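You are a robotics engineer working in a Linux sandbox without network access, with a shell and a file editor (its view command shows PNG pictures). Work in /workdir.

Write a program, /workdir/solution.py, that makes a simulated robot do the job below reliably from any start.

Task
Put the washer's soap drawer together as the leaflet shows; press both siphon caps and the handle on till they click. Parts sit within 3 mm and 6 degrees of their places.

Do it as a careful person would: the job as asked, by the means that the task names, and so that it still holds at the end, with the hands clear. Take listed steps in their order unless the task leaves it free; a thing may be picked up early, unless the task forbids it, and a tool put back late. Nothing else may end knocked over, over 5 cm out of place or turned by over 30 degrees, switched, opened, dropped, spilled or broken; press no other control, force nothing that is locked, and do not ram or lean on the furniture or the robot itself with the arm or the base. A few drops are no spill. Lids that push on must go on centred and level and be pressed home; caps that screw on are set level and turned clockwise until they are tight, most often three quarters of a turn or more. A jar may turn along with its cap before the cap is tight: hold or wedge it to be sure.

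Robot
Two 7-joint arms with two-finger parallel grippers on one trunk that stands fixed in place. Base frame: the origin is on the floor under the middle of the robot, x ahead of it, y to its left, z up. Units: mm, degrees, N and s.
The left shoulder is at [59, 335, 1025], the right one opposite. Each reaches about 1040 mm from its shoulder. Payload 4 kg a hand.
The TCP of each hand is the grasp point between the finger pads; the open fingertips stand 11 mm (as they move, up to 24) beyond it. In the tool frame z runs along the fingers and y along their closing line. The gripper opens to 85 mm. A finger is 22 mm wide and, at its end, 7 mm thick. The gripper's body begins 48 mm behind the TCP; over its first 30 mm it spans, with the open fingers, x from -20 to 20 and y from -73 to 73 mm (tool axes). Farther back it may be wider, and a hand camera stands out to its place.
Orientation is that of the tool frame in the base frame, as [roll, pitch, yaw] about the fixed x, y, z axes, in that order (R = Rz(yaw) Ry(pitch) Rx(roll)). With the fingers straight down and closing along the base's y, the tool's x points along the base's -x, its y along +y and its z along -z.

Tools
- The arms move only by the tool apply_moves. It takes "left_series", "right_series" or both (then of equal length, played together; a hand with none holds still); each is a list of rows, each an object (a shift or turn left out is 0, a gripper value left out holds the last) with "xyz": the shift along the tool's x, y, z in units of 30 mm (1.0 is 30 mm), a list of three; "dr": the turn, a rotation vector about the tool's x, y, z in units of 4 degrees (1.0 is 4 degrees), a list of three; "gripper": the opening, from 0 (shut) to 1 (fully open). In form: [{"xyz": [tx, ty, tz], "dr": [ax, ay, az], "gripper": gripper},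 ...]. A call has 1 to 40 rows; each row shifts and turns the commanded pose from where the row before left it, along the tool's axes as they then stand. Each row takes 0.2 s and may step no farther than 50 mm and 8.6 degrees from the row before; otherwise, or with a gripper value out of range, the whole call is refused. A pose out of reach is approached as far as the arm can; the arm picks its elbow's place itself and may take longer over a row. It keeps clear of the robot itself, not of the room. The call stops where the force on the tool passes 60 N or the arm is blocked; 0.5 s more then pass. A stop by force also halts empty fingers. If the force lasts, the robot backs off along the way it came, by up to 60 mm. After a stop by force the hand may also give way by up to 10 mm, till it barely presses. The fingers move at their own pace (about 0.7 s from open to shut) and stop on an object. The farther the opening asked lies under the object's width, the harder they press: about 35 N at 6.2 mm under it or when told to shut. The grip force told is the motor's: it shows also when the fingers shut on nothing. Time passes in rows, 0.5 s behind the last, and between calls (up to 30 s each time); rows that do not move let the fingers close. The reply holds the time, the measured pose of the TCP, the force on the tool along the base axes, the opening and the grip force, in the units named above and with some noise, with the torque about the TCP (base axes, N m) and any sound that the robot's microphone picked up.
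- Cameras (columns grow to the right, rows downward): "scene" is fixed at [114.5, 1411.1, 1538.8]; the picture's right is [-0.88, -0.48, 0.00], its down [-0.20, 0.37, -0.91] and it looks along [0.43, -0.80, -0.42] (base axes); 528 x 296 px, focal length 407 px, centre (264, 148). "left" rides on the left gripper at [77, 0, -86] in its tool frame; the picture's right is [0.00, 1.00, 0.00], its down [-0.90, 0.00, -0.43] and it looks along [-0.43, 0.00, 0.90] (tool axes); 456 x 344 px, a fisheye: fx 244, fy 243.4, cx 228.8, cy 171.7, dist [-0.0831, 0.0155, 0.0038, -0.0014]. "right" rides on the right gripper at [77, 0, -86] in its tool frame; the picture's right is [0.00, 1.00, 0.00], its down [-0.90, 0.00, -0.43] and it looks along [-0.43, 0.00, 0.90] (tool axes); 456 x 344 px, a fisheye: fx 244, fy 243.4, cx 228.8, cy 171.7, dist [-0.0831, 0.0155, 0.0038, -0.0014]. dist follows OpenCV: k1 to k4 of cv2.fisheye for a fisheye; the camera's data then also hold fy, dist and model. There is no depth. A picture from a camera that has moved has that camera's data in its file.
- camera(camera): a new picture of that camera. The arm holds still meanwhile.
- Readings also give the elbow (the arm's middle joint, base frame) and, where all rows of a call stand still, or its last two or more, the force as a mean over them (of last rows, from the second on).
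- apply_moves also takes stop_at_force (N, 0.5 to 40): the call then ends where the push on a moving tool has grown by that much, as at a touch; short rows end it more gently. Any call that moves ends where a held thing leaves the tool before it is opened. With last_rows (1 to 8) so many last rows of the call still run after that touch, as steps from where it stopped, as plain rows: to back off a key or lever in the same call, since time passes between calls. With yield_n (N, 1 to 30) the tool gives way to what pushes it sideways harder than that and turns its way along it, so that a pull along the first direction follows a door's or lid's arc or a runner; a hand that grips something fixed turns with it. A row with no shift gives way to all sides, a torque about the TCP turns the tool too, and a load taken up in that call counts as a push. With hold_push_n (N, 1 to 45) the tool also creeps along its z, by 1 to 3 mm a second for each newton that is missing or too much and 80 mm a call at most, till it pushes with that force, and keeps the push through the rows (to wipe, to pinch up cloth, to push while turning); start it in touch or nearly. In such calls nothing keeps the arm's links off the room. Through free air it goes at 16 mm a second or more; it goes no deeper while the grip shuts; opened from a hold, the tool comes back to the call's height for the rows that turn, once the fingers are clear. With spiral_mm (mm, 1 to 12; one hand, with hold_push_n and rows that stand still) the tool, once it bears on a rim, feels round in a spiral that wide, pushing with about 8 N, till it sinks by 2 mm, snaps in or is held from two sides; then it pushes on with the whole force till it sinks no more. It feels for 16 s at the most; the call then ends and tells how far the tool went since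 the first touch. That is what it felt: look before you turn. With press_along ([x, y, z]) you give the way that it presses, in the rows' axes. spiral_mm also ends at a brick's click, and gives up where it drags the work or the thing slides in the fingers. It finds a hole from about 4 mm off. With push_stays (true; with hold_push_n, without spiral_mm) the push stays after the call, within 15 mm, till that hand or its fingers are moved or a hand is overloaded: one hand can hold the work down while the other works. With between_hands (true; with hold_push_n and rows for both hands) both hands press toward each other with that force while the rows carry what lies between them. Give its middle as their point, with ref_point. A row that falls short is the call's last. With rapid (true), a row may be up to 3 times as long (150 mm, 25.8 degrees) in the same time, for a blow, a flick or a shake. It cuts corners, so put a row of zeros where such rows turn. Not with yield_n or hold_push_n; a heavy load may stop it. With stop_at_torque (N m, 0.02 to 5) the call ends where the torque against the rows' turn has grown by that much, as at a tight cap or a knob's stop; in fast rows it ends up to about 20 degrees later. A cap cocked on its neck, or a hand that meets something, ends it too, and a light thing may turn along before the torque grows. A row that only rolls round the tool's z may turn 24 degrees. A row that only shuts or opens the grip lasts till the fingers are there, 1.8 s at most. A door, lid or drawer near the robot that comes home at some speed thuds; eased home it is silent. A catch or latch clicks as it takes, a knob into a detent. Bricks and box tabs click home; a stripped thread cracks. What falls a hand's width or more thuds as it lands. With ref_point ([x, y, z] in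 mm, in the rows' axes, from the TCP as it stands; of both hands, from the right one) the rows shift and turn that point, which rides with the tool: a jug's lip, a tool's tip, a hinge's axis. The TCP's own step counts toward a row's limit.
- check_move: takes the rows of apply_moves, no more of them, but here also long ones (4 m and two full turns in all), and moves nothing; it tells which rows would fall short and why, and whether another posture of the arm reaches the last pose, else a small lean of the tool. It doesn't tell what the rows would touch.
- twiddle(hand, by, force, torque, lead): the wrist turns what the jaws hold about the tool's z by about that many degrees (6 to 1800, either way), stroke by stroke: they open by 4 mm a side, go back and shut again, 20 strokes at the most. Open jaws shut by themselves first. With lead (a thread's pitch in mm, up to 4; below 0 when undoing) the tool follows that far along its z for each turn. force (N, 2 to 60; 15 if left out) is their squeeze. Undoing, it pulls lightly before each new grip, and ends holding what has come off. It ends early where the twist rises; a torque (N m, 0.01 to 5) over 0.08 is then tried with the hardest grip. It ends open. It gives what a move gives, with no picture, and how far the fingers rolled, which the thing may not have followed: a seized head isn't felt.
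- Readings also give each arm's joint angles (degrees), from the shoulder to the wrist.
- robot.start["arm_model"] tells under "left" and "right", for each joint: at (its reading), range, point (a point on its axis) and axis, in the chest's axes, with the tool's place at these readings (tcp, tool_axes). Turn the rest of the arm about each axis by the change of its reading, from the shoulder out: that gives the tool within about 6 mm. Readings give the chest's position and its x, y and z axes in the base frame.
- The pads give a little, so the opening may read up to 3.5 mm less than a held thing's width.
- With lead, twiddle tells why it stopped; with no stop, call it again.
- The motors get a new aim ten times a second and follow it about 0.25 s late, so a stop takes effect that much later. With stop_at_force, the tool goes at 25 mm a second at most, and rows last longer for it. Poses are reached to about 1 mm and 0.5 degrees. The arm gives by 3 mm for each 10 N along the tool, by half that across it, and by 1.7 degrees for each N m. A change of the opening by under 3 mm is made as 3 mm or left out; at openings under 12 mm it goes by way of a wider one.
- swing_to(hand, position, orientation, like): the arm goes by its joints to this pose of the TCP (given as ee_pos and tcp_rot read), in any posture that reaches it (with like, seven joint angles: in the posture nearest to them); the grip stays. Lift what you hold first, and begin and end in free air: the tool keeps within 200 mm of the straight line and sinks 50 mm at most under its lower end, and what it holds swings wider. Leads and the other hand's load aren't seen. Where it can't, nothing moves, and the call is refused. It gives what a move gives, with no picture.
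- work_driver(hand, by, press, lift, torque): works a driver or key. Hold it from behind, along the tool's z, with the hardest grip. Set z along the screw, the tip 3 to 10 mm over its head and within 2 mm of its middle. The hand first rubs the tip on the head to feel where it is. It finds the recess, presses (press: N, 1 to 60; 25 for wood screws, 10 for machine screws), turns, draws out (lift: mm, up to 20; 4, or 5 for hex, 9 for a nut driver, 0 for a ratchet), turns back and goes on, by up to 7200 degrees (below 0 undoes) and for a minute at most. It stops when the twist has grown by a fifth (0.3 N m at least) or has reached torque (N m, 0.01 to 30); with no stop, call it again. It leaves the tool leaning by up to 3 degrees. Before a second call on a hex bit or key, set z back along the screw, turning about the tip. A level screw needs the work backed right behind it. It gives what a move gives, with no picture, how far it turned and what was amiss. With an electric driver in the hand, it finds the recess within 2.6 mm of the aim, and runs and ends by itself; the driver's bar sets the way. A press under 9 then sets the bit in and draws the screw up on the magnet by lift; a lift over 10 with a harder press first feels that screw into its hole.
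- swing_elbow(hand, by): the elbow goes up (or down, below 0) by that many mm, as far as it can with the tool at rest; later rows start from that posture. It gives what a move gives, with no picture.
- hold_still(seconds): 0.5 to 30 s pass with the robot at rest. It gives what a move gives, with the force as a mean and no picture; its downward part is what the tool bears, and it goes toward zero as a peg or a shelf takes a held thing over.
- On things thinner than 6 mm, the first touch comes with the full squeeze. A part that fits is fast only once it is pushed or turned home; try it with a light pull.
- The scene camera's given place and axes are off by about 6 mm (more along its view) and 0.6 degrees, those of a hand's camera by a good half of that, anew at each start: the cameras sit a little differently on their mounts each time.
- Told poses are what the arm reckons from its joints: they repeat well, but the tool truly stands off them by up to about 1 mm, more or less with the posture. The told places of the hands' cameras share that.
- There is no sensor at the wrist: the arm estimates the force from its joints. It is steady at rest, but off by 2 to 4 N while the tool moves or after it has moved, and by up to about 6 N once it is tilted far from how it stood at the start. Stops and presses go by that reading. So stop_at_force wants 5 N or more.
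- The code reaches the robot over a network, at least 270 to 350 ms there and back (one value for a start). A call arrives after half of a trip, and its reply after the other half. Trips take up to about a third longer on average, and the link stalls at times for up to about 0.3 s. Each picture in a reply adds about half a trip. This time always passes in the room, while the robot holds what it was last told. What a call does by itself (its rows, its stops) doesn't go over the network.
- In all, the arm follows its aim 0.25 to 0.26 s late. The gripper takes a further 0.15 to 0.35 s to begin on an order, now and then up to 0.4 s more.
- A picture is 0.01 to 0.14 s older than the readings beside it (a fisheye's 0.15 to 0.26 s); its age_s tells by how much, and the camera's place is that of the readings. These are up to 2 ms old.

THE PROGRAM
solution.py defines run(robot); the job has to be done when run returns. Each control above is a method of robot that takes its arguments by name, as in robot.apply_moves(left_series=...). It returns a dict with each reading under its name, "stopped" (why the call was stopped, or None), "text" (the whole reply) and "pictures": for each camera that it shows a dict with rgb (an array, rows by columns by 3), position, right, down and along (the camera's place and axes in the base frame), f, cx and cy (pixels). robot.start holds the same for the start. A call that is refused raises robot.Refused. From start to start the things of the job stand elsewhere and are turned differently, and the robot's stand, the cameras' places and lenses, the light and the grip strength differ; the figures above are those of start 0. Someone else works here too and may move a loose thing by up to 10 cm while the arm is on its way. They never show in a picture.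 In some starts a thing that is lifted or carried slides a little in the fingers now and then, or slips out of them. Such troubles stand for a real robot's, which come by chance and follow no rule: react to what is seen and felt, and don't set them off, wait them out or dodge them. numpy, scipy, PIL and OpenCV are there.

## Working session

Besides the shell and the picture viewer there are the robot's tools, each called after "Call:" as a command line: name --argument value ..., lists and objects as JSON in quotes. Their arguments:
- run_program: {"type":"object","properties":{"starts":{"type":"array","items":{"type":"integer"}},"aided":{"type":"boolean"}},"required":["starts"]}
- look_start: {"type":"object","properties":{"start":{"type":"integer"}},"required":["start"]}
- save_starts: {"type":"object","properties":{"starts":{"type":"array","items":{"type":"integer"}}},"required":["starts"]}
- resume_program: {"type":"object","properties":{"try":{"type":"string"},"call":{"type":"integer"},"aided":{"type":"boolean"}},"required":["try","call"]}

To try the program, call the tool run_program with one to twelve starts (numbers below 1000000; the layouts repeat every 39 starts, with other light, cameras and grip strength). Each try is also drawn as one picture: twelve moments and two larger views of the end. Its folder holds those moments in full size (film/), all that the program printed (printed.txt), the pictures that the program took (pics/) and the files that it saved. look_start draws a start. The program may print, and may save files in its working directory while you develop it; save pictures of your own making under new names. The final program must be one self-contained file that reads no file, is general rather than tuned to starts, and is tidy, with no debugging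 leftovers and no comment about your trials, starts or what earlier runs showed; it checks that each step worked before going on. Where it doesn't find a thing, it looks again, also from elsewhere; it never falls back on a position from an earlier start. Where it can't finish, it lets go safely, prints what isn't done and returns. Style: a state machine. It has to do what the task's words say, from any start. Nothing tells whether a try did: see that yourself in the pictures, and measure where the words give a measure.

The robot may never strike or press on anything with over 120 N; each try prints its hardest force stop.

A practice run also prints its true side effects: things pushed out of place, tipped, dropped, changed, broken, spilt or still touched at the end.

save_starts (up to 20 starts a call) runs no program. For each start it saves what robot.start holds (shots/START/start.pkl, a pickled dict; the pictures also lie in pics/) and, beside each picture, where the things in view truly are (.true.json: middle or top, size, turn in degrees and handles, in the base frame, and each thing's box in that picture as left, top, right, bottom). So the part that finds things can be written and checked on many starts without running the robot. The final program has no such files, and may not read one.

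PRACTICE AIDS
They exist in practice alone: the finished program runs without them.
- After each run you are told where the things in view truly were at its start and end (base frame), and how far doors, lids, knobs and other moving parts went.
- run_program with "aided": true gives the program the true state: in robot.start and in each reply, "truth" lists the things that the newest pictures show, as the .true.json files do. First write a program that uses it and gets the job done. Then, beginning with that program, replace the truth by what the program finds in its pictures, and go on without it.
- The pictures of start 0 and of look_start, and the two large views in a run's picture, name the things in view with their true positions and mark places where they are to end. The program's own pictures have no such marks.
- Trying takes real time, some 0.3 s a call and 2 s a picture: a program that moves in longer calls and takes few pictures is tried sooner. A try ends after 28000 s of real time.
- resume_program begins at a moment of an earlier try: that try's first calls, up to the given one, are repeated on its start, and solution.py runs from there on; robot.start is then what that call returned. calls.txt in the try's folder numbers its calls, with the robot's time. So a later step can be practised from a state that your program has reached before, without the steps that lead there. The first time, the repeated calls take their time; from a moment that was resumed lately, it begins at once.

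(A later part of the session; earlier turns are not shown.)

```bash
cd /workdir; cat src/80_job.py; cat dev/build.py dev/trace.py dev/x_caps.py
```

```text
# ------------------------------------------------------------------ the job

CLOSE_LOOK, ROUND_ABOUT = 175.0, (180, 70, -70)
MOST_SETBACKS, MOST_MOVES = 10, 14


class Job:
    """The state machine: each state is a method that returns the next one."""

    def __init__(self, robot):
        self.bench = Bench(robot)
        self.part = self.plan = self.arm = None
        self.views, self.surveyed = [], False
        self.moves = self.misses = self.fumbles = 0

    def run(self):
        state = self.find_board
        while state:
            try:
                state = state()
            except (Trouble, self.bench.robot.Refused) as trouble:
                print(f"{state.__name__}: {trouble}")
                self.bench.unrest += 1
                state = self.recover if self.bench.unrest < MOST_SETBACKS + 6 else None
        missing = [part.name for part in self.bench.parts if not part.fitted]
        print("Not done: " + ", ".join(missing) if missing else "The drawer is put together.")

    @property
    def due(self):
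        """The part that comes next in the leaflet."""
        return next((part for part in self.bench.parts if not part.fitted), None)

    @property
    def worn_out(self):
        return self.bench.unrest >= MOST_SETBACKS or self.moves > MOST_MOVES

    # ---- finding the kit

    def find_board(self):
        bench = self.bench
        for arm in bench.arms if bench.unrest else ():
            arm.move([shift(0, 30 * arm.side, 20) @ arm.aim @ turn(Z, 15)])
        self.views += [bench.look(arm) for arm in bench.arms]
        board = find_board(self.views)
        if board is None:
            raise Trouble("the board is not in sight")
        bench.lay_out(board)
        bench.shell.pose, bench.leaflet.pose = board @ SHELL_STANDS, board @ shift(y=-40) @ LEAFLET_STANDS
        return self.survey

    def survey(self):
        bench, views = self.bench, self.bench.tour()
        bench.find_kit(self.views + views)
        self.views, self.surveyed = views, True
        for part in bench.parts:
            part.pose = None if part.rack is None else bench.board.pose @ part.rack
        return self.take_stock

    def search(self):
        self.views = self.bench.tour()
        self.bench.follow_shell(self.views)
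        return self.take_stock

    def take_stock(self):
        """Finds the loose parts; the big ones, and those whose place is known, go first."""
        loose = [part for part in self.bench.parts if not part.fitted]
        for part in sorted(loose, key=lambda part: (isinstance(part, Handle) or part.pose is None, -len(part.shape.hull))):
            Search(self.bench, part, self.views).spot()
        if self.due.pose is None:
            raise Trouble(f"the {self.due.name} is nowhere to be seen")
        return self.choose_part

    # ---- taking a part

    def choose_part(self):
        """The part that is due, or one that lies in its way."""
        if self.worn_out or self.due is None:
            return self.finish
        if self.due.pose is None:
            return self.search
        self.part = self.bench.blocker(self.due) or self.due
        self.moves += 1
        return self.find

    def find(self):
        bench, part = self.bench, self.part
        self.views = [bench.look_at(part.marks(), wishes, CLOSE_LOOK, subject=part) for wishes in part.sides()]
        for other in bench.loose(part) if bench.unrest else ():
            if np.linalg.norm(other.middle - part.middle) < 90:
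                Search(bench, other, self.views).confirm()
        return self.size_up if Search(bench, part, self.views).confirm() else self.look_round

    def look_round(self):
        """Looks from three more sides round the spot where the part should have been."""
        bench, part, spot = self.bench, self.part, self.part.middle
        points = spot + np.array(list(itertools.product((-35, 0, 35), (-35, 0, 35), (0,))))
        self.views += [bench.look_at(points, [heading(azimuth, 60)], 205, subject=part) for azimuth in ROUND_ABOUT]
        found = Search(bench, part, self.views).spot()
        return self.size_up if found and np.linalg.norm(part.middle - spot) < 50 else self.choose_part

    def size_up(self):
        """Decides what the part needs; one that has clicked on is not pulled at."""
        bench, part = self.bench, self.part
        if part is not self.due and part is not bench.blocker(self.due):
            return self.choose_part
        if isinstance(part, Cap) and not part.orient(self.views, bench.things(part)):
            ends = [part.pose[:3, 2] * side + 0.8 * Z for side in (-1, 1)]
            self.views += [bench.look_at(part.marks(), [end], CLOSE_LOOK, subject=part) for end in ends if end[2] > 0]
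            if not part.orient(self.views, bench.things(part)) and part.down[2] < -0.8:
                raise Trouble("it is not plain which end of the cap is open")
        if part.miss()[0] < 30:
            bench.follow_shell(self.views)
            if part.clicked and not part.engaged():
                return self.search
        if part.engaged() and not (part.clicked and part.in_place()):
            return self.press_home
        return self.done if part.in_place() else self.choose_grip

    def choose_grip(self):
        planner = Planner(self.bench, self.part)
        self.plan = planner.best() if self.part is self.due else next(planner.shifts(), None)
        if self.plan is None or self.misses > 1:
            self.plan, self.misses = planner.shove() or self.plan, 0
        if self.plan is None:
            raise Trouble(f"there is no way to take the {self.part.name}")
        self.fumbles = 0
        return self.reach if self.plan.grip.width else self.shove

    def shove(self):
        """Pushes a part that the fingers cannot get round out into the open."""
        part, arm = self.part, self.plan.arm
        self.come_behind(self.plan)
        way = unit(self.plan.place[:3, 3] - part.pose[:3, 3])
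        arm.follow([pose(PUSHING_GAP * way) @ self.plan.place @ self.plan.grip.hold], step=4, stop_at_force=12)
        part.pose = pose(-PUSHING_GAP * way) @ arm.tool @ inverse(self.plan.grip.hold)
        arm.follow([pose(-PUSHING_GAP * way) @ arm.tool], step=4)
        self.bench.let_go(arm, 0, above(arm.aim, APPROACH))
        return self.choose_part

    def come_behind(self, plan):
        """Brings the shut fingers down behind the part."""
        arm, ready = plan.arm, self.part.pose @ plan.grip.hold
        arm.set_fingers(0)
        self.bench.travel(arm, above(ready, APPROACH))
        arm.trim(above(ready, APPROACH - 15))
        arm.way_back = above(ready, APPROACH)
        if arm.follow([ready], step=5, stop_at_force=10) and apart(arm.tool, ready)[0] > 3:
            raise Trouble(f"the fingers met something on the way to the {self.part.name}")

    def reach(self):
        """Brings the open fingers over the part and makes sure that it is still there."""
        bench, part, arm, grip = self.bench, self.part, self.plan.arm, self.plan.grip
        arm.open_round(grip.width, self.plan.gap)
        bench.travel(arm, above(part.pose @ grip.hold, APPROACH))
        view, before = bench.look(arm), part.pose
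        if not Search(bench, part, [view]).bears_out():
            raise Trouble(f"the {part.name} is not where it was")
        Search(bench, part, self.views + [view]).refine(before)
        return self.take

    def take(self):
        bench, part, arm, grip = self.bench, self.part, self.plan.arm, self.plan.grip
        grasp = part.pose @ grip.hold
        arm.trim(above(grasp, APPROACH - 15))
        self.misses += 1
        self.close_on(grasp, above(grasp, APPROACH))
        self.misses = 0
        others = bench.obstacles(part)
        height = next((height for height in (25, 45, 70) if bench.room(arm, above(grasp, height), others) > 4), 90)
        if arm.follow([above(grasp, height)], step=5, stop_at_force=min(11 + 2 * bench.unrest, 20)):
            arm.follow([grasp], step=3, stop_at_force=10)
            bench.let_go(arm, 2, above(grasp, APPROACH))
            raise Trouble(f"the {part.name} does not come free")
        return self.carry_on

    def close_on(self, grasp, way_back):
        part, plan, arm = self.part, self.plan, self.plan.arm
        arm.way_back = way_back
        if arm.follow([grasp], step=5, stop_at_force=10):
            raise Trouble(f"the fingers met something on the way to the {part.name}")
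        arm.grasp(part, plan.grip.width)
        twin = inverse(part.place) @ plan.place if plan.final else np.eye(4)
        arm.load, arm.hold, arm.way_back, self.arm = part, twin @ plan.grip.hold, None, arm

    def carry_on(self):
        return self.aim if self.plan.final else self.pass_on if self.plan.onward else self.set_down

    def set_down(self):
        bench, arm = self.bench, self.arm
        down = self.plan.place @ arm.hold
        bench.travel(arm, shift(z=25) @ down)
        arm.trim(shift(z=12) @ down)
        arm.follow([shift(z=-0.5) @ down], step=2, stop_at_force=7)
        bench.let_go(arm, FINGER_GAP, above(arm.aim, APPROACH))
        return self.choose_part

    def pass_on(self):
        """Holds the part out to the other hand, which takes it as it is needed."""
        bench, part, giver, onward = self.bench, self.part, self.arm, self.plan.onward
        taker, hold, plan = onward.arm, onward.grip.hold, self.plan
        bench.travel(giver, plan.place @ giver.hold)
        taker.open_round(onward.grip.width, onward.gap)
        bench.travel(taker, part.pose @ hold @ shift(z=-STAND_OFF))
        bench.gauge_load(giver, [bench.look(arm) for arm in bench.arms])
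        way_back = part.pose @ hold @ shift(z=-STAND_OFF)
        taker.trim(part.pose @ hold @ shift(z=-30))
        self.plan = onward
        try:
            self.close_on(part.pose @ hold, way_back)
        except Trouble:
            self.plan = plan
            raise
        bench.let_go(giver, FINGER_GAP, giver.aim @ shift(z=-STAND_OFF))
        return self.aim

    # ---- putting it in

    def aim(self):
        """Holds the part just before its place and measures how it sits in the fingers."""
        bench, part, arm = self.bench, self.part, self.arm
        bench.travel(arm, part.place @ shift(z=6) @ part.entry_path()[0] @ arm.hold)
        marks = np.vstack([part.marks(25), carry(part.place @ part.entry_path()[-1] @ inverse(part.pose), part.marks(8))])
        views = [bench.look_at(marks, wishes, CLOSE_LOOK, subject=part) for wishes in part.sides_for_aiming()]
        views.append(bench.look(arm))
        bench.follow_shell(views)
        bench.gauge_load(arm, views)
        return self.fit

    def height(self):
        """How far the held part still has to go."""
        return offset(self.part.place, self.part.pose)[2]

    def fit(self):
        part, arm, steps = self.part, self.arm, self.part.entry_path()
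        path, clicks = [part.place @ step @ part.guided(arm.hold) for step in steps + [shift(z=-0.5)]], arm.clicks
        arm.trim(path[0])
        stopped = arm.follow(path[1:-1], step=1.5, turn_step=1.5, stop_at_force=12)
        if not stopped and self.height() < steps[-1][2, 3] + 2.5:
            arm.follow(path[-1:], step=3, stop_at_force=14)
        if isinstance(part, Cap) and self.height() > steps[-1][2, 3] + 1:
            arm.push(-Z, 12, self.height() - steps[-1][2, 3] + 2)
        if part.clicks and self.height() > steps[-1][2, 3] + 1:
            arm.feel_round(-part.place[:3, 2])
        part.clicked = part.clicks and arm.clicks > clicks
        if not part.clicked and self.height() > (steps[-1][2, 3] + 1 if part.clicks else 2.8):
            return self.back_out
        return self.press if part.clicks and not part.clicked else self.release

    def press(self):
        """A part that has not clicked is only let go if it will stay where it is."""
        part, spare = self.part, 3.5 + max(self.bench.shell_shift[1], 0)
        part.clicked = self.arm.push(-part.place[:3, 2], part.hardest_push, self.height() + spare)
        return self.release if part.clicked or part.down[2] < -0.9 else self.back_out

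    def back_out(self):
        part, arm = self.part, self.arm
        arm.follow([pose(part.place[:3, 2] * (part.entry_path()[0][2, 3] - self.height())) @ arm.tool], step=4)
        raise Trouble(f"the {part.name} does not go in")

    def release(self):
        """Lets go; a part that went in past its place has pushed the shell along."""
        bench, part, arm, clicks = self.bench, self.part, self.arm, self.arm.clicks
        bench.put_shell(pose(min(self.height() + 1, 0) * part.place[:3, 2] * (1, 1, 0)) @ bench.shell.pose, bench.shell.pose, part)
        room = finger_room(bench, part, part.place, self.plan.grip._replace(hold=arm.hold), 0)
        bench.let_go(arm, np.clip(room - 1, part.least_gap, FINGER_GAP), pose(5 * part.place[:3, 2]) @ above(arm.aim, APPROACH))
        part.clicked = part.clicked and arm.clicks >= clicks
        return self.check

    def press_home(self):
        """Pushes a part that has not clicked with the shut fingers."""
        bench, part = self.bench, self.part
        plan = Planner(bench, part).prod()
        if plan is None:
            raise Trouble(f"there is no way to push the {part.name}")
        self.come_behind(plan)
        ready = plan.arm.aim
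        plan.arm.push(-part.place[:3, 2], part.hardest_push, 20)
        part.clicked = True
        plan.arm.follow([ready], step=5)
        bench.let_go(plan.arm, 0, plan.arm.way_back)
        return self.check

    def check(self):
        self.views = [self.bench.look(arm) for arm in self.bench.arms]
        return self.done if self.bench.shows_in_place(self.part, self.views) else self.recheck

    def recheck(self):
        """Looks at the part's place from three more sides before the part counts as astray."""
        bench, part = self.bench, self.part
        part.pose = part.place
        self.views += [bench.look_at(part.marks(), [heading(azimuth, 50)], CLOSE_LOOK, subject=part) for azimuth in ROUND_ABOUT]
        if not bench.shows_in_place(part, self.views):
            raise Trouble(f"the {part.name} is not seen in its place")
        return self.done

    def done(self):
        """A part that is in its place is done with, unless it has yet to click."""
        if self.part.clicks and not self.part.clicked:
            return self.press_home
        self.part.fitted = True
        self.bench.unrest = self.moves = 0
        return self.choose_part

    # ---- setbacks and the end

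    def recover(self):
        """Frees the hands; a part that is still held is tried again a few times before it is laid aside."""
        bench, self.arm = self.bench, None
        if not self.surveyed:
            return None if self.worn_out else self.find_board if bench.board.pose is None else self.survey
        for arm in bench.arms:
            if arm.load and arm.holding():
                self.arm = arm
            else:
                if arm.load:
                    arm.load.pose = bench.ground(arm.load).settle(arm.load.shape, [arm.load.pose])[0]
                bench.let_go(arm, 2, arm.way_back)
        if self.arm is None:
            return self.choose_part
        self.fumbles += 1
        if bench.unrest > MOST_SETBACKS + 2:
            return self.lower
        return self.lay_aside if self.worn_out or self.fumbles > 4 else self.carry_on

    def lay_aside(self):
        part, arm = self.part, self.arm
        places = [pose(spot - part.middle) @ part.pose for spot, _ in Planner(self.bench, part).free_spots()] + [part.pose]
        places = self.bench.ground(part).settle(part.shape, places)
        costs = ease(arm, places[:-1] @ arm.hold, steepest=100)
        self.plan = self.plan._replace(place=places[np.argmin(np.r_[costs, 1e6])], final=False, onward=None)
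        return self.set_down

    def lower(self):
        """The last resort for a part that can be carried nowhere: straight down till it rests."""
        bench, part, arm = self.bench, self.part, self.arm
        rest = bench.ground(part).settle(part.shape, [part.pose])[0]
        arm.follow([shift(z=-0.5) @ rest @ arm.hold], step=5, stop_at_force=7)
        bench.let_go(arm, FINGER_GAP, above(arm.aim, APPROACH))
        return self.finish

    def finish(self):
        for arm in self.bench.arms:
            self.bench.park(arm)


def run(robot):
    Job(robot).run()
import glob,sys
def source(): return ''.join(open(f).read() for f in sorted(glob.glob('/workdir/src/*.py')))
if __name__=='__main__':
    s=source().rstrip()+'\n'
    open('/workdir/dev/sol.py','w').write(s)
    for f in sys.argv[1:]: s+='\n\n'+open(f).read()
    open('/workdir/solution.py','w').write(s)


# ---- debug tracing (development only)
import pickle, time, os, sys
np.set_printoptions(suppress=True, linewidth=200, precision=2)
_LOG = open('log.txt', 'w'); _REC = []; _JOB = [None]
def log(*a): print(*a, file=_LOG, flush=True)
def _r(x, n=1): return np.round(np.asarray(x, float), n).tolist()
def _wrap(cls, name, after=None, before=None):
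    f = getattr(cls, name)
    def g(self, *a, **k):
        c = before(self, *a, **k) if before else None
        r = f(self, *a, **k)
        if after: after(self, r, c, *a, **k)
        return r
    g.__name__ = name; setattr(cls, name, g)
def _snapshot(b):
    return dict(shell=b.shell.pose, leaflet=b.leaflet.pose, board=b.board.pose, parts=[(p.pose, p.fitted) for p in b.parts], mounts=[a.mount for a in b.arms], white=[a.white for a in b.arms],
                loads=[(b.parts.index(a.load), a.hold) if a.load else None for a in b.arms])
import io, base64
_STATES = []; _CALLS = [0]
def _objects(job):
    b = job.bench
    return [job, b, *b.arms, b.board, b.table, b.racks, b.shell, b.leaflet, b.surrounds, *b.parts]
def _freeze(job):
    objs = _objects(job)
    class P(pickle.Pickler):
        def persistent_id(self, o):
            for i, x in enumerate(objs):
                if o is x: return ('obj', i)
            if isinstance(o, tuple) and hasattr(o, '_fields'): return ('nt', type(o).__name__, tuple(o))
            if isinstance(o, View): return ('none',)
    f = io.BytesIO()
    P(f).dump([{k: v for k, v in vars(o).items() if k not in ('robot', 'readings', 'shape', 'views', 'goal', 'rack', 'base', 'name', 'colour', 'parts', 'arms')} for o in objs])
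    return f.getvalue()
def _thaw(job, data):
    objs = _objects(job)
    class U(pickle.Unpickler):
        def persistent_load(self, t):
            return objs[t[1]] if t[0] == 'obj' else globals()[t[1]](*t[2]) if t[0] == 'nt' else None
    for o, d in zip(objs, U(io.BytesIO(data)).load()): vars(o).update(d)
class _Counted:
    def __init__(self, robot): self._r = robot
    def __getattr__(self, k):
        f = getattr(self._r, k)
        if k in ('start', 'Refused'): return f
        def g(*a, **kw):
            _CALLS[0] += 1
            return f(*a, **kw)
        return g
def _state(name):
    def before(job, *a, **k):
        _JOB[0] = job
        _STATES.append((_CALLS[0], name, _freeze(job)))
        log(f"== {name} [{job.part.name if job.part else ''}] t={job.bench.readings['time_s']:.0f} cpu={time.process_time():.0f} views={len(_REC)} call={_CALLS[0]}")
    return before
for _n, _f in list(vars(Job).items()):
    if callable(_f) and _n not in ('__init__', 'run', 'height', 'close_on', 'carry_on', 'come_behind') and not _n.startswith('_'): _wrap(Job, _n, before=_state(_n))
def _view(b, v, c, reply, arm):
    v.index = len(_REC)
    _REC.append(dict(pic=reply['pictures'][arm.name], arm=arm.name, readings={k: x for k, x in reply.items() if k not in ('pictures', 'arm_model')}, snap=_snapshot(b)))
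_wrap(Bench, 'view', _view)
def _truth(b, p):
    T = [t for t in b.readings.get('truth') or [] if p.name in t['name']]
    return _r(min([p.middle - t['centre'] for t in T], key=np.linalg.norm)) if T and p.pose is not None else ''
def _rel(b, p): return _r(carry(inverse(b.board.pose), p.middle)) if p.pose is not None else None
_MER = []
_wrap(Search, 'refine', lambda b, r, c, *a: _MER.append(round(float(r), 2)))
def _spot(s, r, c):
    b, p, views = s.bench, s.part, [e.view for e in s.evidence]
    log('  spot', p.name, r, _rel(b, p), _r(p.down, 2) if r else '', _MER[-8:], _truth(b, p), [v.index for v in views][:4]); _MER.clear()
_wrap(Search, 'spot', _spot, lambda *a: _MER.clear()); _wrap(Search, 'confirm', _spot, lambda *a: _MER.clear())
def _gauge(b, r, c, p, views, slack):
    log('  gauge', p.name, round(float(r), 2), 'moved', _r(offset(c[0], p.pose)), 'to place', _r(offset(p.place, p.pose)), 'shell', _r(offset(c[1], b.shell.pose)), _truth(b, p), [v.index for v in views])
_wrap(Bench, 'gauge', _gauge, lambda b, p, v, s: (next((a.tool @ inverse(a.hold) for a in b.arms if a.load is p), p.pose), b.shell.pose))
_wrap(Cap, 'bore', lambda p, r, c, v, o: log('  bore', v.index, round(float(r), 2)))
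def _plan(job, r, c):
    pl = job.plan; t = job.part.pose @ pl.grip.hold; u = pl.place @ pl.grip.hold
    log('  plan', pl.arm.name, 'final' if pl.final else 'pass' if pl.onward else 'shift', 'w', pl.grip.width, 'tilts', _r([angle(t[:3, 2], -Z), angle(u[:3, 2], -Z)], 0), 'slack', _r(pl.arm.slack([t, u]), 0),
        'room', _r([finger_room(job.bench, job.part, job.part.pose, pl.grip, pl.gap), finger_room(job.bench, job.part, pl.place, pl.grip, 0)]), 'to', _r(carry(inverse(job.bench.board.pose), pl.place[:3, 3]), 0))
_wrap(Job, 'choose_grip', _plan)
_wrap(Job, 'reach', lambda job, r, c: (log('  reach', _MER, _r(offset(c, job.part.pose)), _truth(job.bench, job.part)), _MER.clear()), lambda job: (_MER.clear(), job.part.pose)[1])
_NC = [0]
def _call(arm, r, c, rows, **o):
    t = arm.readings['text']; _NC[0] += 1
    extra = ' | '.join(l for l in t.split('\n') if l and not any(l.startswith(k) for k in ('time_s', 'left_', 'right_', 'chest', 'left joints', 'right joints', 'head pan')))
    if o or r or extra or (len(rows) <= 3 and (arm.load or rows[0].get('gripper') == 0)):
        h = _r(offset(arm.load.place, arm.load.pose)) if arm.load and apart(arm.load.place, arm.load.pose)[0] < 80 else ''
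        log('   call', arm.name[0], len(rows), o or '', 'F', _r(arm.reading('force'), 0), 'open', arm.opening, float(arm.reading('grasp_force')), h, r or extra[:200])
_wrap(Arm, 'call', _call)
def _follow(arm, r, c, poses, *a, **k):
    d = apart(arm.tool, poses[-1])
    if (d[0] > 4 or d[1] > 2) and sys._getframe(2).f_code.co_name not in ('press', 'push'):
        log('   short', arm.name, _r(d), 'goal', _r(poses[-1][:3, 3], 0), _r(poses[-1][:3, 2], 2), 'model', _r([x for i, x in enumerate(arm.posture(poses[-1])) if i != 4], 0), 'q', _r(arm.reading('joint angles'), 0), 'elbow', _r(arm.reading('elbow'), 0))
_wrap(Arm, 'follow', _follow)
_print = print
def print(*a, **k):
    _print(*a, **k)
    if 'file' not in k: log('!!', *a)
_run = run
def run(robot):
    robot = _Counted(robot)
    try:
        if 'RESUME' in globals():
            _CALLS[0] = RESUME[0]; job = Job(robot); _thaw(job, base64.b64decode(RESUME[2])); job.bench.unrest = job.moves = 0
            globals().get('TWEAK', lambda job: None)(job)
            job.find_board = getattr(job, RESUME[1]); job.run()
        else: _run(robot)
    except Exception:
        import traceback; log(traceback.format_exc()); raise
    finally: pickle.dump(_REC, open('views.pkl', 'wb')); pickle.dump(_STATES, open('states.pkl', 'wb'))
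def _bears(s, r, c):
    p, views = s.part, [e.view for e in s.evidence]
    if len(views) > 1: log('  bears', p.name, r, _r(support(views, p, s.bench.things(p)), 2), _r(np.ravel(coverage(s.evidence, p.shape, p.pose[None])), 2))
_wrap(Search, 'bears_out', _bears)


# ---- practice only: stop after the caps
_choose = Job.choose_part
def choose_part(job):
    return job.finish if not isinstance(job.due, Cap) else _choose(job)
Job.choose_part = choose_part
```

```bash
cd /workdir; cat src/60_bench.py
```

```text
# ------------------------------------------------------------------ the work place

GAZES = unit(np.array([(across, up, 1) for across in (0, -0.35, 0.35) for up in (-0.1, -0.4)]) @ EYE[:3, :3].T)
STANCES = np.array([turn(heading(azimuth), tilt) @ turn(Z, yaw) @ turn(Y, 180)
                    for tilt in (0, 12, 24, 36, 46, 56) for azimuth in range(0, 360, 30 if tilt else 360)
                    for yaw in range(0, 360, 15)])
WIDE_BERTH = 21.0
DRAWER_TOP = (*SHELL_STANDS[:2, 3], RIM, 70, 120)
GROUND_SIZE = (TABLE.high - TABLE.low)[:2].astype(int)


@lru_cache(maxsize=60)
def tops(shape, place):
    """The squares of the ground's map that a shape at a place (as bytes) stands over, and its height there."""
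    body, eye = Body(shape, np.frombuffer(place).reshape(4, 4)), 1e6 * Z
    flat = np.clip(carry(body.pose, shape.hull)[:, :2], 0, GROUND_SIZE - 1).astype(int)
    window = tuple(slice(low, high + 1) for low, high in zip(flat.min(0), flat.max(0)))
    rays = unit(np.moveaxis(np.mgrid[window + (slice(1),)], 0, -1) - eye)[:, :, 0]
    return window, eye[2] + body.entry(eye, rays.reshape(-1, 3)).reshape(rays.shape[:2]) * rays[..., 2]


class Ground:
    """The height of all that stands on the table, for each square millimetre: what a loose part rests on."""

    def __init__(self, board, bodies):
        self.frame = board @ pose(TABLE.low * (1, 1, 0))
        heights = np.full(GROUND_SIZE, TABLE.high[2], np.float32)
        for body in bodies:
            window, top = tops(body.shape, (inverse(self.frame) @ body.pose).tobytes())
            heights[window] = np.maximum(heights[window], top)
        self.lean, self.fat = cv2.erode(heights, np.ones((4, 4))), cv2.dilate(heights, np.ones((7, 7)))

    def level(self, points):
        """Its greatest height, in the base frame, under these points."""
        squares = np.clip(np.round(carry(inverse(self.frame), points)[..., :2]).astype(int), 0, GROUND_SIZE - 1)
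        return self.fat[squares[..., 0], squares[..., 1]].max() + self.frame[2, 3]

    def lifts(self, shape, poses):
        """How far each pose of a shape would have to rise to rest on it, at the least and at the most."""
        local, points = inverse(self.frame) @ poses, np.vstack([shape.creases[0][::3], shape.skin[0][::17]])
        points = points @ local[:, :3, :3].transpose(0, 2, 1) + local[:, None, :3, 3]
        x, y = np.clip(np.round(points[..., :2]).astype(int), 0, GROUND_SIZE - 1).transpose(2, 0, 1)
        return [(heights[x, y] - points[..., 2]).max(1) for heights in (self.lean, self.fat)]

    def misfit(self, shape, poses):
        """How far each pose is sunk into it (above 0) or floats over it (below 0)."""
        return np.clip(0, *self.lifts(shape, poses))

    def settle(self, shape, poses):
        poses = np.array(poses)
        poses[:, 2, 3] += self.lifts(shape, poses)[0]
        return poses


def cheapest_first(choices, surcharge, most):
    """Yields choices, given as (cost, ...), by their whole cost.  The surcharge, which is None for
    a choice that will not do, is slow to work out; that is done for the likeliest few only."""
    priced = []
    for index in np.argsort([choice[0] for choice in choices]):
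        cost, *choice = choices[index]
        while priced and priced[0][0] <= cost:
            yield choices[heapq.heappop(priced)[1]][1:]
        extra = surcharge(*choice)
        if extra is not None:
            heapq.heappush(priced, (cost + extra, index))
            most -= 1
        if most == 0:
            break
    yield from (choices[index][1:] for _, index in sorted(priced))


class Bench:
    """What is known of the work place, and how the hands get about in it."""

    def __init__(self, robot):
        self.robot, self.readings = robot, dict(robot.start)
        self.arms = [Arm(robot, name, self.readings) for name in ("left", "right")]
        self.board, self.table, self.racks = Body(BOARD, None), Body(TABLE, None), Body(RACKS, None, "black")
        self.shell, self.leaflet = Body(SHELL, None, "grey"), Body(LEAFLET, None, "any")
        self.surrounds, self.parts = Body(SURROUNDS, None), kit(self.shell)
        self.unrest, self.random = 0, np.random.default_rng(0)

    def lay_out(self, board):
        self.board.pose = self.table.pose = self.racks.pose = self.surrounds.pose = board

    def on_board(self, x, y, z=0.0):
        return carry(self.board.pose, (x, y, z))

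    def inland(self, points):
        """How far points are from the edges of the table; below 0 they are beyond them."""
        local = carry(inverse(self.table.pose), points)[..., :2]
        return np.minimum(local - TABLE.low[:2], TABLE.high[:2] - local).min(-1)

    def things(self, *but):
        """Everything whose place is known, but for these."""
        bodies = [self.board, self.table, self.racks, self.shell, self.leaflet] + self.parts
        return [body for body in bodies if body.pose is not None and body not in but]

    def loose(self, *but):
        return [part for part in self.parts if not part.fitted and part.pose is not None and part not in but]

    def obstacles(self, *but):
        return self.things(*but) + [self.surrounds]

    def other(self, arm):
        return self.arms[arm is self.arms[0]]

    def view(self, reply, arm):
        return View(reply["pictures"][arm.name], arm, arm.tool, [arm.hand] + self.other(arm).limbs)

    def look(self, arm):
        self.readings.update(self.robot.camera(camera=arm.name))
        return self.view(self.readings, arm)

    def room(self, arm, tool, bodies, enough=WIDE_BERTH):
        """How far the hand, with what it holds or the space between its fingers, would be from these bodies."""
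        held = carry(inverse(arm.hold), arm.load.shape.hull) if arm.load else JAWS.hull
        return clearance(carry(tool, np.vstack([arm.hand.shape.hull[::3], held[::2]])), bodies, enough)

    def crowded(self, arm, tool, margin=0.0):
        """Whether an arm would come too near the other one at a tool pose."""
        other = self.other(arm)
        return (cdist(arm.bones(tool), other.bones(other.aim)).min() < 135 + margin
                or self.room(arm, tool, other.limbs, 31 + margin) < 30 + margin)

    def clear_above(self, arm, tool):
        """The lowest pose over a tool pose that gives everything a wide berth, and the room that it has."""
        poses = [shift(z=height) @ tool for height in range(0, 121, 15)]
        rooms = [self.room(arm, raised, self.obstacles(arm.load)) for raised in poses]
        return poses[np.argmax(rooms)], max(rooms)

    def detours(self, arm, start, end, chances):
        """The corners of ways between two poses: straight, over the top, and some that are drawn by lot.
        For a hand that holds a part, those that stay over the board come first."""
        ways = [[]]
        for rise, share, aside in itertools.product((0, 30, 65, 110, 170), (0, 0.6), (0 * X, -0.8 * X, 1.5 * arm.side * Y)):
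            level = max(start[2, 3], end[2, 3]) + rise
            if (rise or not aside.any()) and (chances or not share):
                ways.append([pose(aside * rise + (level - tool[2, 3]) * Z) @ righted(tool, share) for tool in (start, end)])
        for _ in range(chances):
            ways.append([pose(self.random.normal((-30, 50 * arm.side, 50), 50))
                         @ righted(tool @ shift(z=-self.random.uniform(0, 70)), self.random.random()) for tool in (start, end)])

        def overhang(corners):
            places = np.abs(carry(inverse(self.board.pose), [tool[:3, 3] for tool in corners + [start, end]]))[:, :2]
            return np.max(places - BOARD.high[:2] + 25, initial=0)

        return sorted(ways, key=overhang) if arm.load else ways

    def routes(self, arm, goal, alone, chances):
        """Clear ways from where the tool is to a pose in free air."""
        (start, first_room), (end, last_room) = self.clear_above(arm, arm.aim), self.clear_above(arm, goal)
        bodies, needed = self.obstacles(arm.load), min(first_room, last_room) - 3
        least_slack = min(arm.slack([start, end]).min(), 0) - 5
        for corners in self.detours(arm, start, end, chances):
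            poses = arm.sweep([start] + corners + [end])
            if arm.slack(poses).min() > least_slack and all(
                    self.room(arm, tool, bodies) > needed and (alone or not self.crowded(arm, tool, -15))
                    for tool in poses[::2] + poses[1::2]):
                yield blend(arm.aim, start, 15) + [start] + poses + [end] + blend(end, goal, 15)

    def go(self, arm, goal, chances=0, first=True):
        """Takes the tool to a pose in free air, if it can; if it goes first, a free hand makes way for it."""
        self.unwind(arm)
        other = self.other(arm)
        first = first and not other.load
        for poses in itertools.islice(self.routes(arm, goal, first, chances), 2 + chances // 10):
            if first and any(self.crowded(arm, tool, 40) for tool in poses[::-1]):
                self.park(other)
            if arm.can_follow(poses):
                arm.move(poses)
                return True
        return False

    def travel(self, arm, goal):
        if not self.go(arm, goal, 60):
            self.swing_away(arm)
            if not self.go(arm, goal, 60):
                raise Trouble(f"there is no clear way for the {arm.name} hand")

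    def parking_places(self, arm):
        """Where a hand may wait, the best place first; with a part in it, that is over the board."""
        spots = [self.on_board(0, 190 * arm.side, 230)] if arm.load else []
        spots.append((420, 550 * arm.side, self.board.pose[2, 3] + 280))
        return [shift(z=rise) @ pose(spot) @ turn(Z, 150 * arm.side) @ turn(Y, 180) for spot in spots for rise in (0, 90, 180)]

    def park(self, arm):
        place = self.parking_places(arm)[0]
        if apart(arm.aim, place)[0] > 20 and not self.go(arm, place, 60, False) and not self.swing_away(arm):
            raise Trouble(f"the {arm.name} hand cannot make way")

    def swing_away(self, arm):
        """Goes up high, and from there by the joints to a parking place; tells whether there was a way."""
        if arm.load and not self.other(arm).load:
            self.park(self.other(arm))
        places = self.parking_places(arm)
        arm.follow([shift(z=max(places[0][2, 3] - 20 - arm.aim[2, 3], 0)) @ arm.aim], step=20)
        return any(arm.swing(place) for place in places)

    def unwind(self, arm):
        """Brings an arm that has strayed from its usual posture back to it."""
        if arm.flipped:
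            self.swing_away(arm)
        arm.raise_elbow()

    def let_go(self, arm, gap, way_back):
        """Opens the fingers a little, draws them off what they stand round, and opens them wide above it."""
        arm.load, arm.way_back = None, way_back
        if way_back is not None:
            arm.open_round(arm.opening, gap)
            arm.move([way_back], step=12)
            arm.way_back = None
        if arm.opening < FULL_OPENING - 3:
            arm.follow([shift(z=max(self.board.pose[2, 3] + 125 - arm.aim[2, 3], 0)) @ arm.aim])
            arm.set_fingers(FULL_OPENING)

    def blocker(self, part):
        """A loose part that lies where this one has to go, or None."""
        way = np.vstack([carry(part.place @ step, part.shape.hull) for step in [np.eye(4)] + part.entry_path()])
        return next((other for other in self.loose(part) if clearance(way, [other], 5.0) < 4), None)

    def vantages(self, arms, points, wishes, leeway, distance, subject):
        """Arms and tool poses that show the points from near one of the wished-for sides, the best first."""
        busy = [body for arm in self.arms if arm.load for body in arm.limbs]
        crowd = cKDTree(np.vstack([carry(body.pose, body.shape.hull[::5]) for body in busy + [self.shell]]))
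        choices = []
        for arm, (rank, gaze), extra in itertools.product(arms, enumerate(GAZES), (0, 35, 70, 110)):
            toward = -STANCES[:, :3, :3] @ gaze
            off_wish = np.degrees(np.arccos(np.clip((toward @ unit(np.array(wishes)).T).max(1), -1, 1)))
            tools, toward, off_wish = (values[off_wish < leeway] for values in (STANCES, toward, off_wish))
            tools[:, :3, 3] = points.mean(0) + toward * (distance + extra) - tools[:, :3, :3] @ EYE[:3, 3]
            slack, twist = arm.slack(tools), arm.posture(tools).twist
            costs = (off_wish + 5 * min(rank, 2) + 0.25 * extra + 15 * (1 + tools[:, 2, 2]) + 0.5 * np.maximum(15 - slack, 0)
                     + 0.03 * arm.trespass(tools) + 0.03 * np.abs(twist - arm.posture(arm.aim).twist)
                     + 0.01 * np.linalg.norm(tools[:, :3, 3] - arm.aim[:3, 3], axis=1))
            hands = arm.hand.shape.hull[::60] @ tools[:, :3, :3].transpose(0, 2, 1) + tools[:, None, :3, 3]
            usable = ((slack > 2) & (hands[..., 2].min(1) > self.board.pose[2, 3] + 25)
                      & np.isinf(crowd.query(hands, distance_upper_bound=32)[0]).all(1))
            choices += [(cost, arm, tool) for cost, tool in zip(costs[usable], tools[usable])]

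        def hidden(arm, tool):
            if self.room(arm, tool, self.obstacles()) < WIDE_BERTH or busy and self.crowded(arm, tool):
                return None
            blinds = self.things(subject) + busy + [Body(arm.hand.shape, tool)]
            return 90 * (1 - in_sight(carry(tool, EYE[:3, 3]), points, blinds).mean())

        return cheapest_first(choices, hidden, 150)

    def look_at(self, points, wishes, distance, arms=None, subject=None):
        """A picture of the points; after setbacks it is taken from another side."""
        free = arms or [arm for arm in self.arms if not arm.load]
        wishes = carry(turn(Z, min(self.unrest, 3) * self.random.uniform(-15, 15)), wishes)
        for leeway in (35, 110):
            for arm, tool in itertools.islice(self.vantages(free, points, wishes, leeway, distance, subject), 12):
                if self.go(arm, tool):
                    return self.look(arm)
        raise Trouble("there is no place to look from")

    def patch(self, x, y, z, half_x, half_y, count=5):
        """Points spread over a level patch above the board."""
        steps = np.linspace(-1, 1, count)
        return carry(self.board.pose, [(x + i * half_x, y + j * half_y, z) for i in steps for j in steps])

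    def tour(self):
        """Pictures of the whole table."""
        return [self.look_at(self.patch(*patch), [wish], distance, [arm]) for arm in self.arms[::-1]
                for patch, wish, distance in (((10, arm.side * 270, 0, 120, 80), heading(-90 * arm.side, 85), 310),
                                              ((10, arm.side * 330, 0, 120, 50), heading(90 * arm.side, 62), 290),
                                              ((0, arm.side * 20, RIM, 110, 110), Z, 240),
                                              (DRAWER_TOP, heading(90 * arm.side, 52), 230),
                                              (DRAWER_TOP, heading(180, 55), 210))]

    # ---- measuring things

    def find_kit(self, views):
        """Sets the cameras' places and colours, and the places of the board, the shell and the leaflet."""
        pads = Body(OPEN_PADS, np.eye(4))
        pad_views = [view_of_pads([view for view in views if view.arm is arm]) for arm in self.arms]
        for view in pad_views:
            find_mount(view, pads)
        fit_edges([silhouette(view, "wood") for view in views], {self.board: play(15, (0.01, 0.01, 3))},
                  [], [self.shell], reaches=(24, 18, 12, 8, 6, 4))
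        self.shell.pose = self.board.pose @ SHELL_STANDS
        fit_edges(views + pad_views, {self.shell: play(3, (0.01, 0.01, 1))}, [pads],
                  reaches=(6, 5, 4, 3, 2, 2, 1.5, 1.5), mounts=True)
        if support(views, self.shell, [])[0] < 0.62:
            raise Trouble("the drawer's shell is not plain to see")
        self.lay_out(self.shell.pose @ inverse(SHELL_STANDS))
        for view in views:
            view.casts.clear()
        floor = self.patch(*SHELL_STANDS[:2, 3], FLOOR + 0.5, 55, 100, 12)
        for arm in self.arms:
            tones = np.vstack([sample(view.rgb, view.project(floor)[None])[0][view.sees(floor, [self.shell])]
                               for view in views if view.arm is arm])
            tint = tones[np.argsort(tones.sum(1))[:len(tones) // 3]].mean(0)
            arm.white = tint / tint.mean() * np.median(tones)
        places = [self.board.pose @ shift(x, y) @ LEAFLET_STANDS for x in (0, 7) for y in range(-140, 100, 4)]
        self.leaflet.pose = max(places, key=lambda place: support(views, Body(SHEET, place), [self.shell])[0])

    def ground(self, *but):
        return Ground(self.board.pose, self.things(self.table, *but))

    def put_shell(self, place, was, *but):
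        """Gives the shell a new place; the parts that are in it go along."""
        for part in self.parts:
            if (part.fitted or part.clicked) and part.pose is not None and part not in but:
                part.pose = place @ inverse(was) @ part.pose
        self.shell.pose = place

    def fit_shell(self, views, start, slack=play((1, 1.5, 0.5), (0.05, 0.05, 0.3)), free=()):
        """Measures the shell, with the free bodies, from a start; tells how well the pictures bear it out."""
        free = {self.shell: slack, **dict(free)}
        self.put_shell(start, self.shell.pose, *free)
        fit_edges(views, free, [], self.things(*free), reaches=(5, 4, 3, 2, 1.5, 1.5))
        self.put_shell(self.shell.pose, start, *free)
        return support(views, self.shell, self.things(self.shell))[0]

    @property
    def shell_shift(self):
        """How the shell stands off its place in the fixture, which is open toward the front."""
        return offset(self.board.pose @ SHELL_STANDS, self.shell.pose)

    def follow_shell(self, views):
        """Measures the shell again; it may have slid in its fixture, or together with the board."""
        before = self.shell.pose
        found = [(self.fit_shell(views, before), self.shell.pose)]
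        for enough, steps in ((0.85, (0,)), (0.6, (-5, 5))):
            if best_of(found)[0] < enough:
                found += [(self.fit_shell(views, before @ shift(x, y), play((3, 3, 0.3), (0.05, 0.05, 1))) - 0.06, self.shell.pose)
                          for x, y in itertools.product(steps, (0, -6, 6, -12, 12, 20))]
        self.fit_shell(views, best_of(found)[1])
        if apart(before, self.shell.pose)[0] > 3:
            x, y, _, _, _, yaw = self.shell_shift
            boards = [self.board.pose @ SHELL_STANDS @ nudge((x, along, 0, 0, 0, yaw)) @ inverse(SHELL_STANDS)
                      for along in (min(y, 0), y)]
            self.board.pose = self.racks.pose = max(
                boards, key=lambda board: support(views, Body(RACKS, board), self.things(self.racks, self.board))[0])

    def borne_out(self, part, views):
        """How well the edges in the pictures bear out a part's pose (1 at best)."""
        share, count = support(views, part, self.things(part))
        return share * min(count / 40, 1)

    def gauge(self, part, views, slack):
        """Measures a part and what it goes on in the same pictures; tells how well they bear the part out."""
        free = {part: slack} if part.base is self.shell else {part: slack, part.base: play(0.7, 0.5)}
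        self.fit_shell(views, self.shell.pose, free=free)
        return self.borne_out(part, views)

    def shows_in_place(self, part, views):
        """Whether the pictures show a part in its place; it can be no deeper than that, whatever is measured."""
        self.follow_shell(views)
        part.pose = part.place
        share = self.gauge(part, views, play(2, 3))
        part.pose = pose(np.clip(-offset(part.place, part.pose)[2], 0, 4) * part.place[:3, 2]) @ part.pose
        return share > 0.5 and part.in_place()

    def gauge_load(self, arm, views):
        """Measures how a part sits in the fingers, in which it may have slid and swung."""
        part, others, found = arm.load, self.things(arm.load), []
        slack = play((3, 0.7, 3), (1.5, 5, 1.5), arm.tool[:3, :3])
        for x, z, swing in sorted(itertools.product((0, -5, 5), (0, 5, -5, 10), (0, -8, 8, -16, 16)), key=np.linalg.norm):
            part.pose = arm.tool @ nudge((x, 0, z, 0, swing, 0)) @ inverse(arm.hold)
            fit_edges(views, {part: slack}, [], others, reaches=(5, 4, 3, 2, 1.5, 1.5))
            slid = apart(part.pose, arm.tool @ inverse(arm.hold))[1]
            found.append((self.borne_out(part, views) - 0.006 * slid, part.pose))
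            if found[-1][0] > 0.72:
                break
        part.pose = best_of(found)[1]
        if self.gauge(part, views, slack) < 0.5:
            raise Trouble(f"the {part.name} is not plain to see in the fingers")
        arm.hold = inverse(part.pose) @ arm.tool


class Search:
    """Looks for one part in some pictures."""

    def __init__(self, bench, part, views):
        self.bench, self.part, self.ground = bench, part, bench.ground(part)
        self.evidence = [view.evidence(part.colour, bench.table, bench.things(part)) for view in views]

    def watching(self, point):
        """The evidence of the pictures that were taken near a point and face it."""
        return [seen for seen in self.evidence if np.linalg.norm(seen.view.eye - point) < 450
                and seen.view.sees(point[None], [])[0]]

    def patches(self):
        """The middles of the biggest patches of the part's colour on which the pictures agree."""
        grid = np.moveaxis(np.mgrid[TABLE.low[0]:TABLE.high[0]:4, TABLE.low[1]:TABLE.high[1]:4, :1], 0, -1)[:, :, 0]
        spots, size, plans = [carry(self.bench.board.pose, grid + height * Z) for height in (2, 14, 35, 60)], self.part.shape.size, []
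        for level, points in enumerate(spots):
            votes = np.array([vote(seen, points) for seen in self.evidence])
            pro, contra = np.maximum(votes, 0).sum(0), np.maximum(-votes, 0).sum(0)
            plans.append(cv2.GaussianBlur(np.maximum(pro - 0.7 * contra, 0.15 * pro), (0, 0), size / 20) * (1 - level / 10))
        plans, spots = np.array(plans), np.array(spots)
        for _ in range(4):
            spot = spots[np.unravel_index(plans.argmax(), plans.shape)]
            if plans.max() > 0.03:
                yield spot
            plans[np.linalg.norm((spots - spot)[..., :2], axis=-1) < size / 2] = 0

    def merit(self, evidence, poses):
        """How well poses cover the part's colour, and rest low on what is under them."""
        shape = self.part.shape
        right, wrong = coverage(evidence, shape, poses)
        height = (poses @ np.r_[shape.middle, 1])[:, 2] - self.bench.board.pose[2, 3]
        return right - wrong - 0.002 * height - 0.02 * np.minimum(np.abs(self.ground.misfit(shape, poses)), 15)

    def resting(self, spot, merit):
        """The best poses near a spot in which the part lies flat."""
        shape, settle = self.part.shape, partial(self.ground.settle, self.part.shape)
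        steps = [(*heading(azimuth) * shape.size / 6 * far, 0, 0, yaw) for yaw in range(0, 360, 15)
                 for far, azimuth in [(0, 0)] + [(1, azimuth) for azimuth in range(0, 360, 60)]]
        for rest in self.part.rests:
            poses = settle(pose(spot) @ nudge(steps) @ rest @ pose(-shape.middle))
            first = poses[merit(poses).argmax()]
            for best in (first, turn(Z, 180, carry(first, shape.middle)) @ first):
                for spreads in ((shape.size / 9, shape.size / 9, 0, 0, 0, 14), (2, 2, 0, 5, 5, 3)):
                    best = climb(merit, best, spreads, shape.middle, settle=settle)
                yield best

    def leaning(self, spot, merit):
        """The best poses near a spot in which the part lies anyhow."""
        shape, random = self.part.shape, np.random.default_rng(2)
        steps = np.hstack([random.normal(size=(2000, 3)) * shape.size / 12,
                           Rotation.random(2000, random_state=2).as_rotvec(degrees=True)])
        poses = self.ground.settle(shape, pose(spot) @ nudge(steps) @ pose(-shape.middle))
        spreads = np.repeat([shape.size / 12, 14], 3)
        poses = np.array([climb(merit, start, spreads, shape.middle, 5) for start in poses[np.argsort(-merit(poses))[:8]]])
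        best = poses[merit(poses).argmax()]
        for axis, degrees in [(X, 0), (X, 180), (Y, 90), (Y, 180), (Y, 270), (Z, 180)]:
            yield climb(merit, best @ turn(axis, degrees, shape.middle), spreads / 2, shape.middle, 9)

    def guesses(self, way):
        """The six likeliest rough poses of the part, of which a patch gives three at the most."""
        found = []
        for spot in [spot for spot in self.patches() if len(self.watching(spot)) > 1]:
            merit = partial(self.merit, self.watching(spot))
            found += heapq.nlargest(3, ((merit(place[None])[0], place) for place in way(spot, merit)), key=lambda guess: guess[0])
        return [place for value, place in heapq.nlargest(6, found, key=lambda guess: guess[0]) if value > 0.03]

    def refine(self, start):
        """Fits the part from a rough pose, and tells how well the pictures bear that out (1 at best).
        A tilt of a few degrees is only believed if the part does not fit without it."""
        part = self.part
        part.pose = start
        evidence = self.watching(part.middle)
        if not evidence or self.bench.inland(part.middle) < 0:
            return 0.0
        views, others = [seen.view for seen in evidence], self.bench.things(part)
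        fit_edges(views, {part: play(3, 5)}, [], others, reaches=(5, 4, 3, 2))
        found = [self.at_rest(evidence, part.levelled())]
        if 0.2 < found[0][0] < 0.7:
            part.pose = start
            fit_edges(views, {part: play(3, 5)}, [], others, reaches=(7, 6, 5, 4, 3, 2))
            found.append(self.at_rest(evidence, part.pose))
        merit, part.pose = best_of(found)
        return merit

    def at_rest(self, evidence, start):
        """The merit and the pose of the part when it is set on what is under it and fitted closely."""
        part, views = self.part, [seen.view for seen in evidence]
        misfit = self.ground.misfit(part.shape, start[None])[0]
        part.pose = shift(z=misfit * (abs(misfit) < 6)) @ start
        fit_edges(views, {part: play((2, 2, 0.25), (1, 1, 3))}, [], self.bench.things(part), reaches=(3, 2, 1.5, 1.5))
        right, wrong = (share[0] for share in coverage(evidence, part.shape, part.pose[None]))
        agreement = np.clip((right - wrong + 0.01) / (right + wrong + 0.04) / 0.5, 0, 1)
        return self.bench.borne_out(part, views) * agreement * (1 if abs(misfit) < 6 else 0.75), part.pose

    def explained(self, start):
        """How many more edge points than by chance the part accounts for, and its pose, when it is fitted from a start."""
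        self.refine(start)
        share, count = support([seen.view for seen in self.watching(self.part.middle)], self.part, self.bench.things(self.part))
        return count * (share - 0.3), self.part.pose

    def bears_out(self):
        """Whether nothing in the pictures speaks against the part's being where it is thought to be."""
        part, views = self.part, [seen.view for seen in self.evidence]
        twin = Body(part.shape, part.pose)
        others = self.bench.things(part)
        fit_edges(views, {twin: play(1.5, 1.5)}, [], others, reaches=(4, 3, 2))
        share, count = support(views, twin, others)
        right, wrong = coverage(self.evidence, part.shape, twin.pose[None])
        return (share > 0.4 or count < 25) and wrong[0] < right[0] + 0.05

    def confirm(self):
        """Whether the part lies about as it was thought to; it is then measured."""
        before = self.part.pose
        if self.refine(before) > 0.62 and apart(before, self.part.pose)[0] < 12:
            return True
        self.part.pose = before
        return False

    def spot(self):
        """Looks for the part; its pose is None if it is not in the pictures.  Where it was and where
        it came are tried first, and less proof will do there."""
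        part, found = self.part, [(0.0, None)]
        for start in (part.pose, None if part.rack is None else self.bench.board.pose @ part.rack):
            if start is not None and best_of(found)[0] < 0.7:
                found.append((self.refine(start), part.pose))
        expected = best_of(found)
        for way in (self.resting, self.leaning):
            if best_of(found)[0] < 0.7:
                found += [(self.refine(start), part.pose) for start in self.guesses(way)]
        merit, place = best_of(found)
        part.pose = place if merit > 0.48 else expected[1] if expected[0] > 0.33 else None
        if part.pose is not None and part.pose is not expected[1] and part.lookalikes:
            part.pose = best_of([self.explained(place @ flip) for flip in (np.eye(4), *part.lookalikes)])[1]
        return part.pose is not None
```

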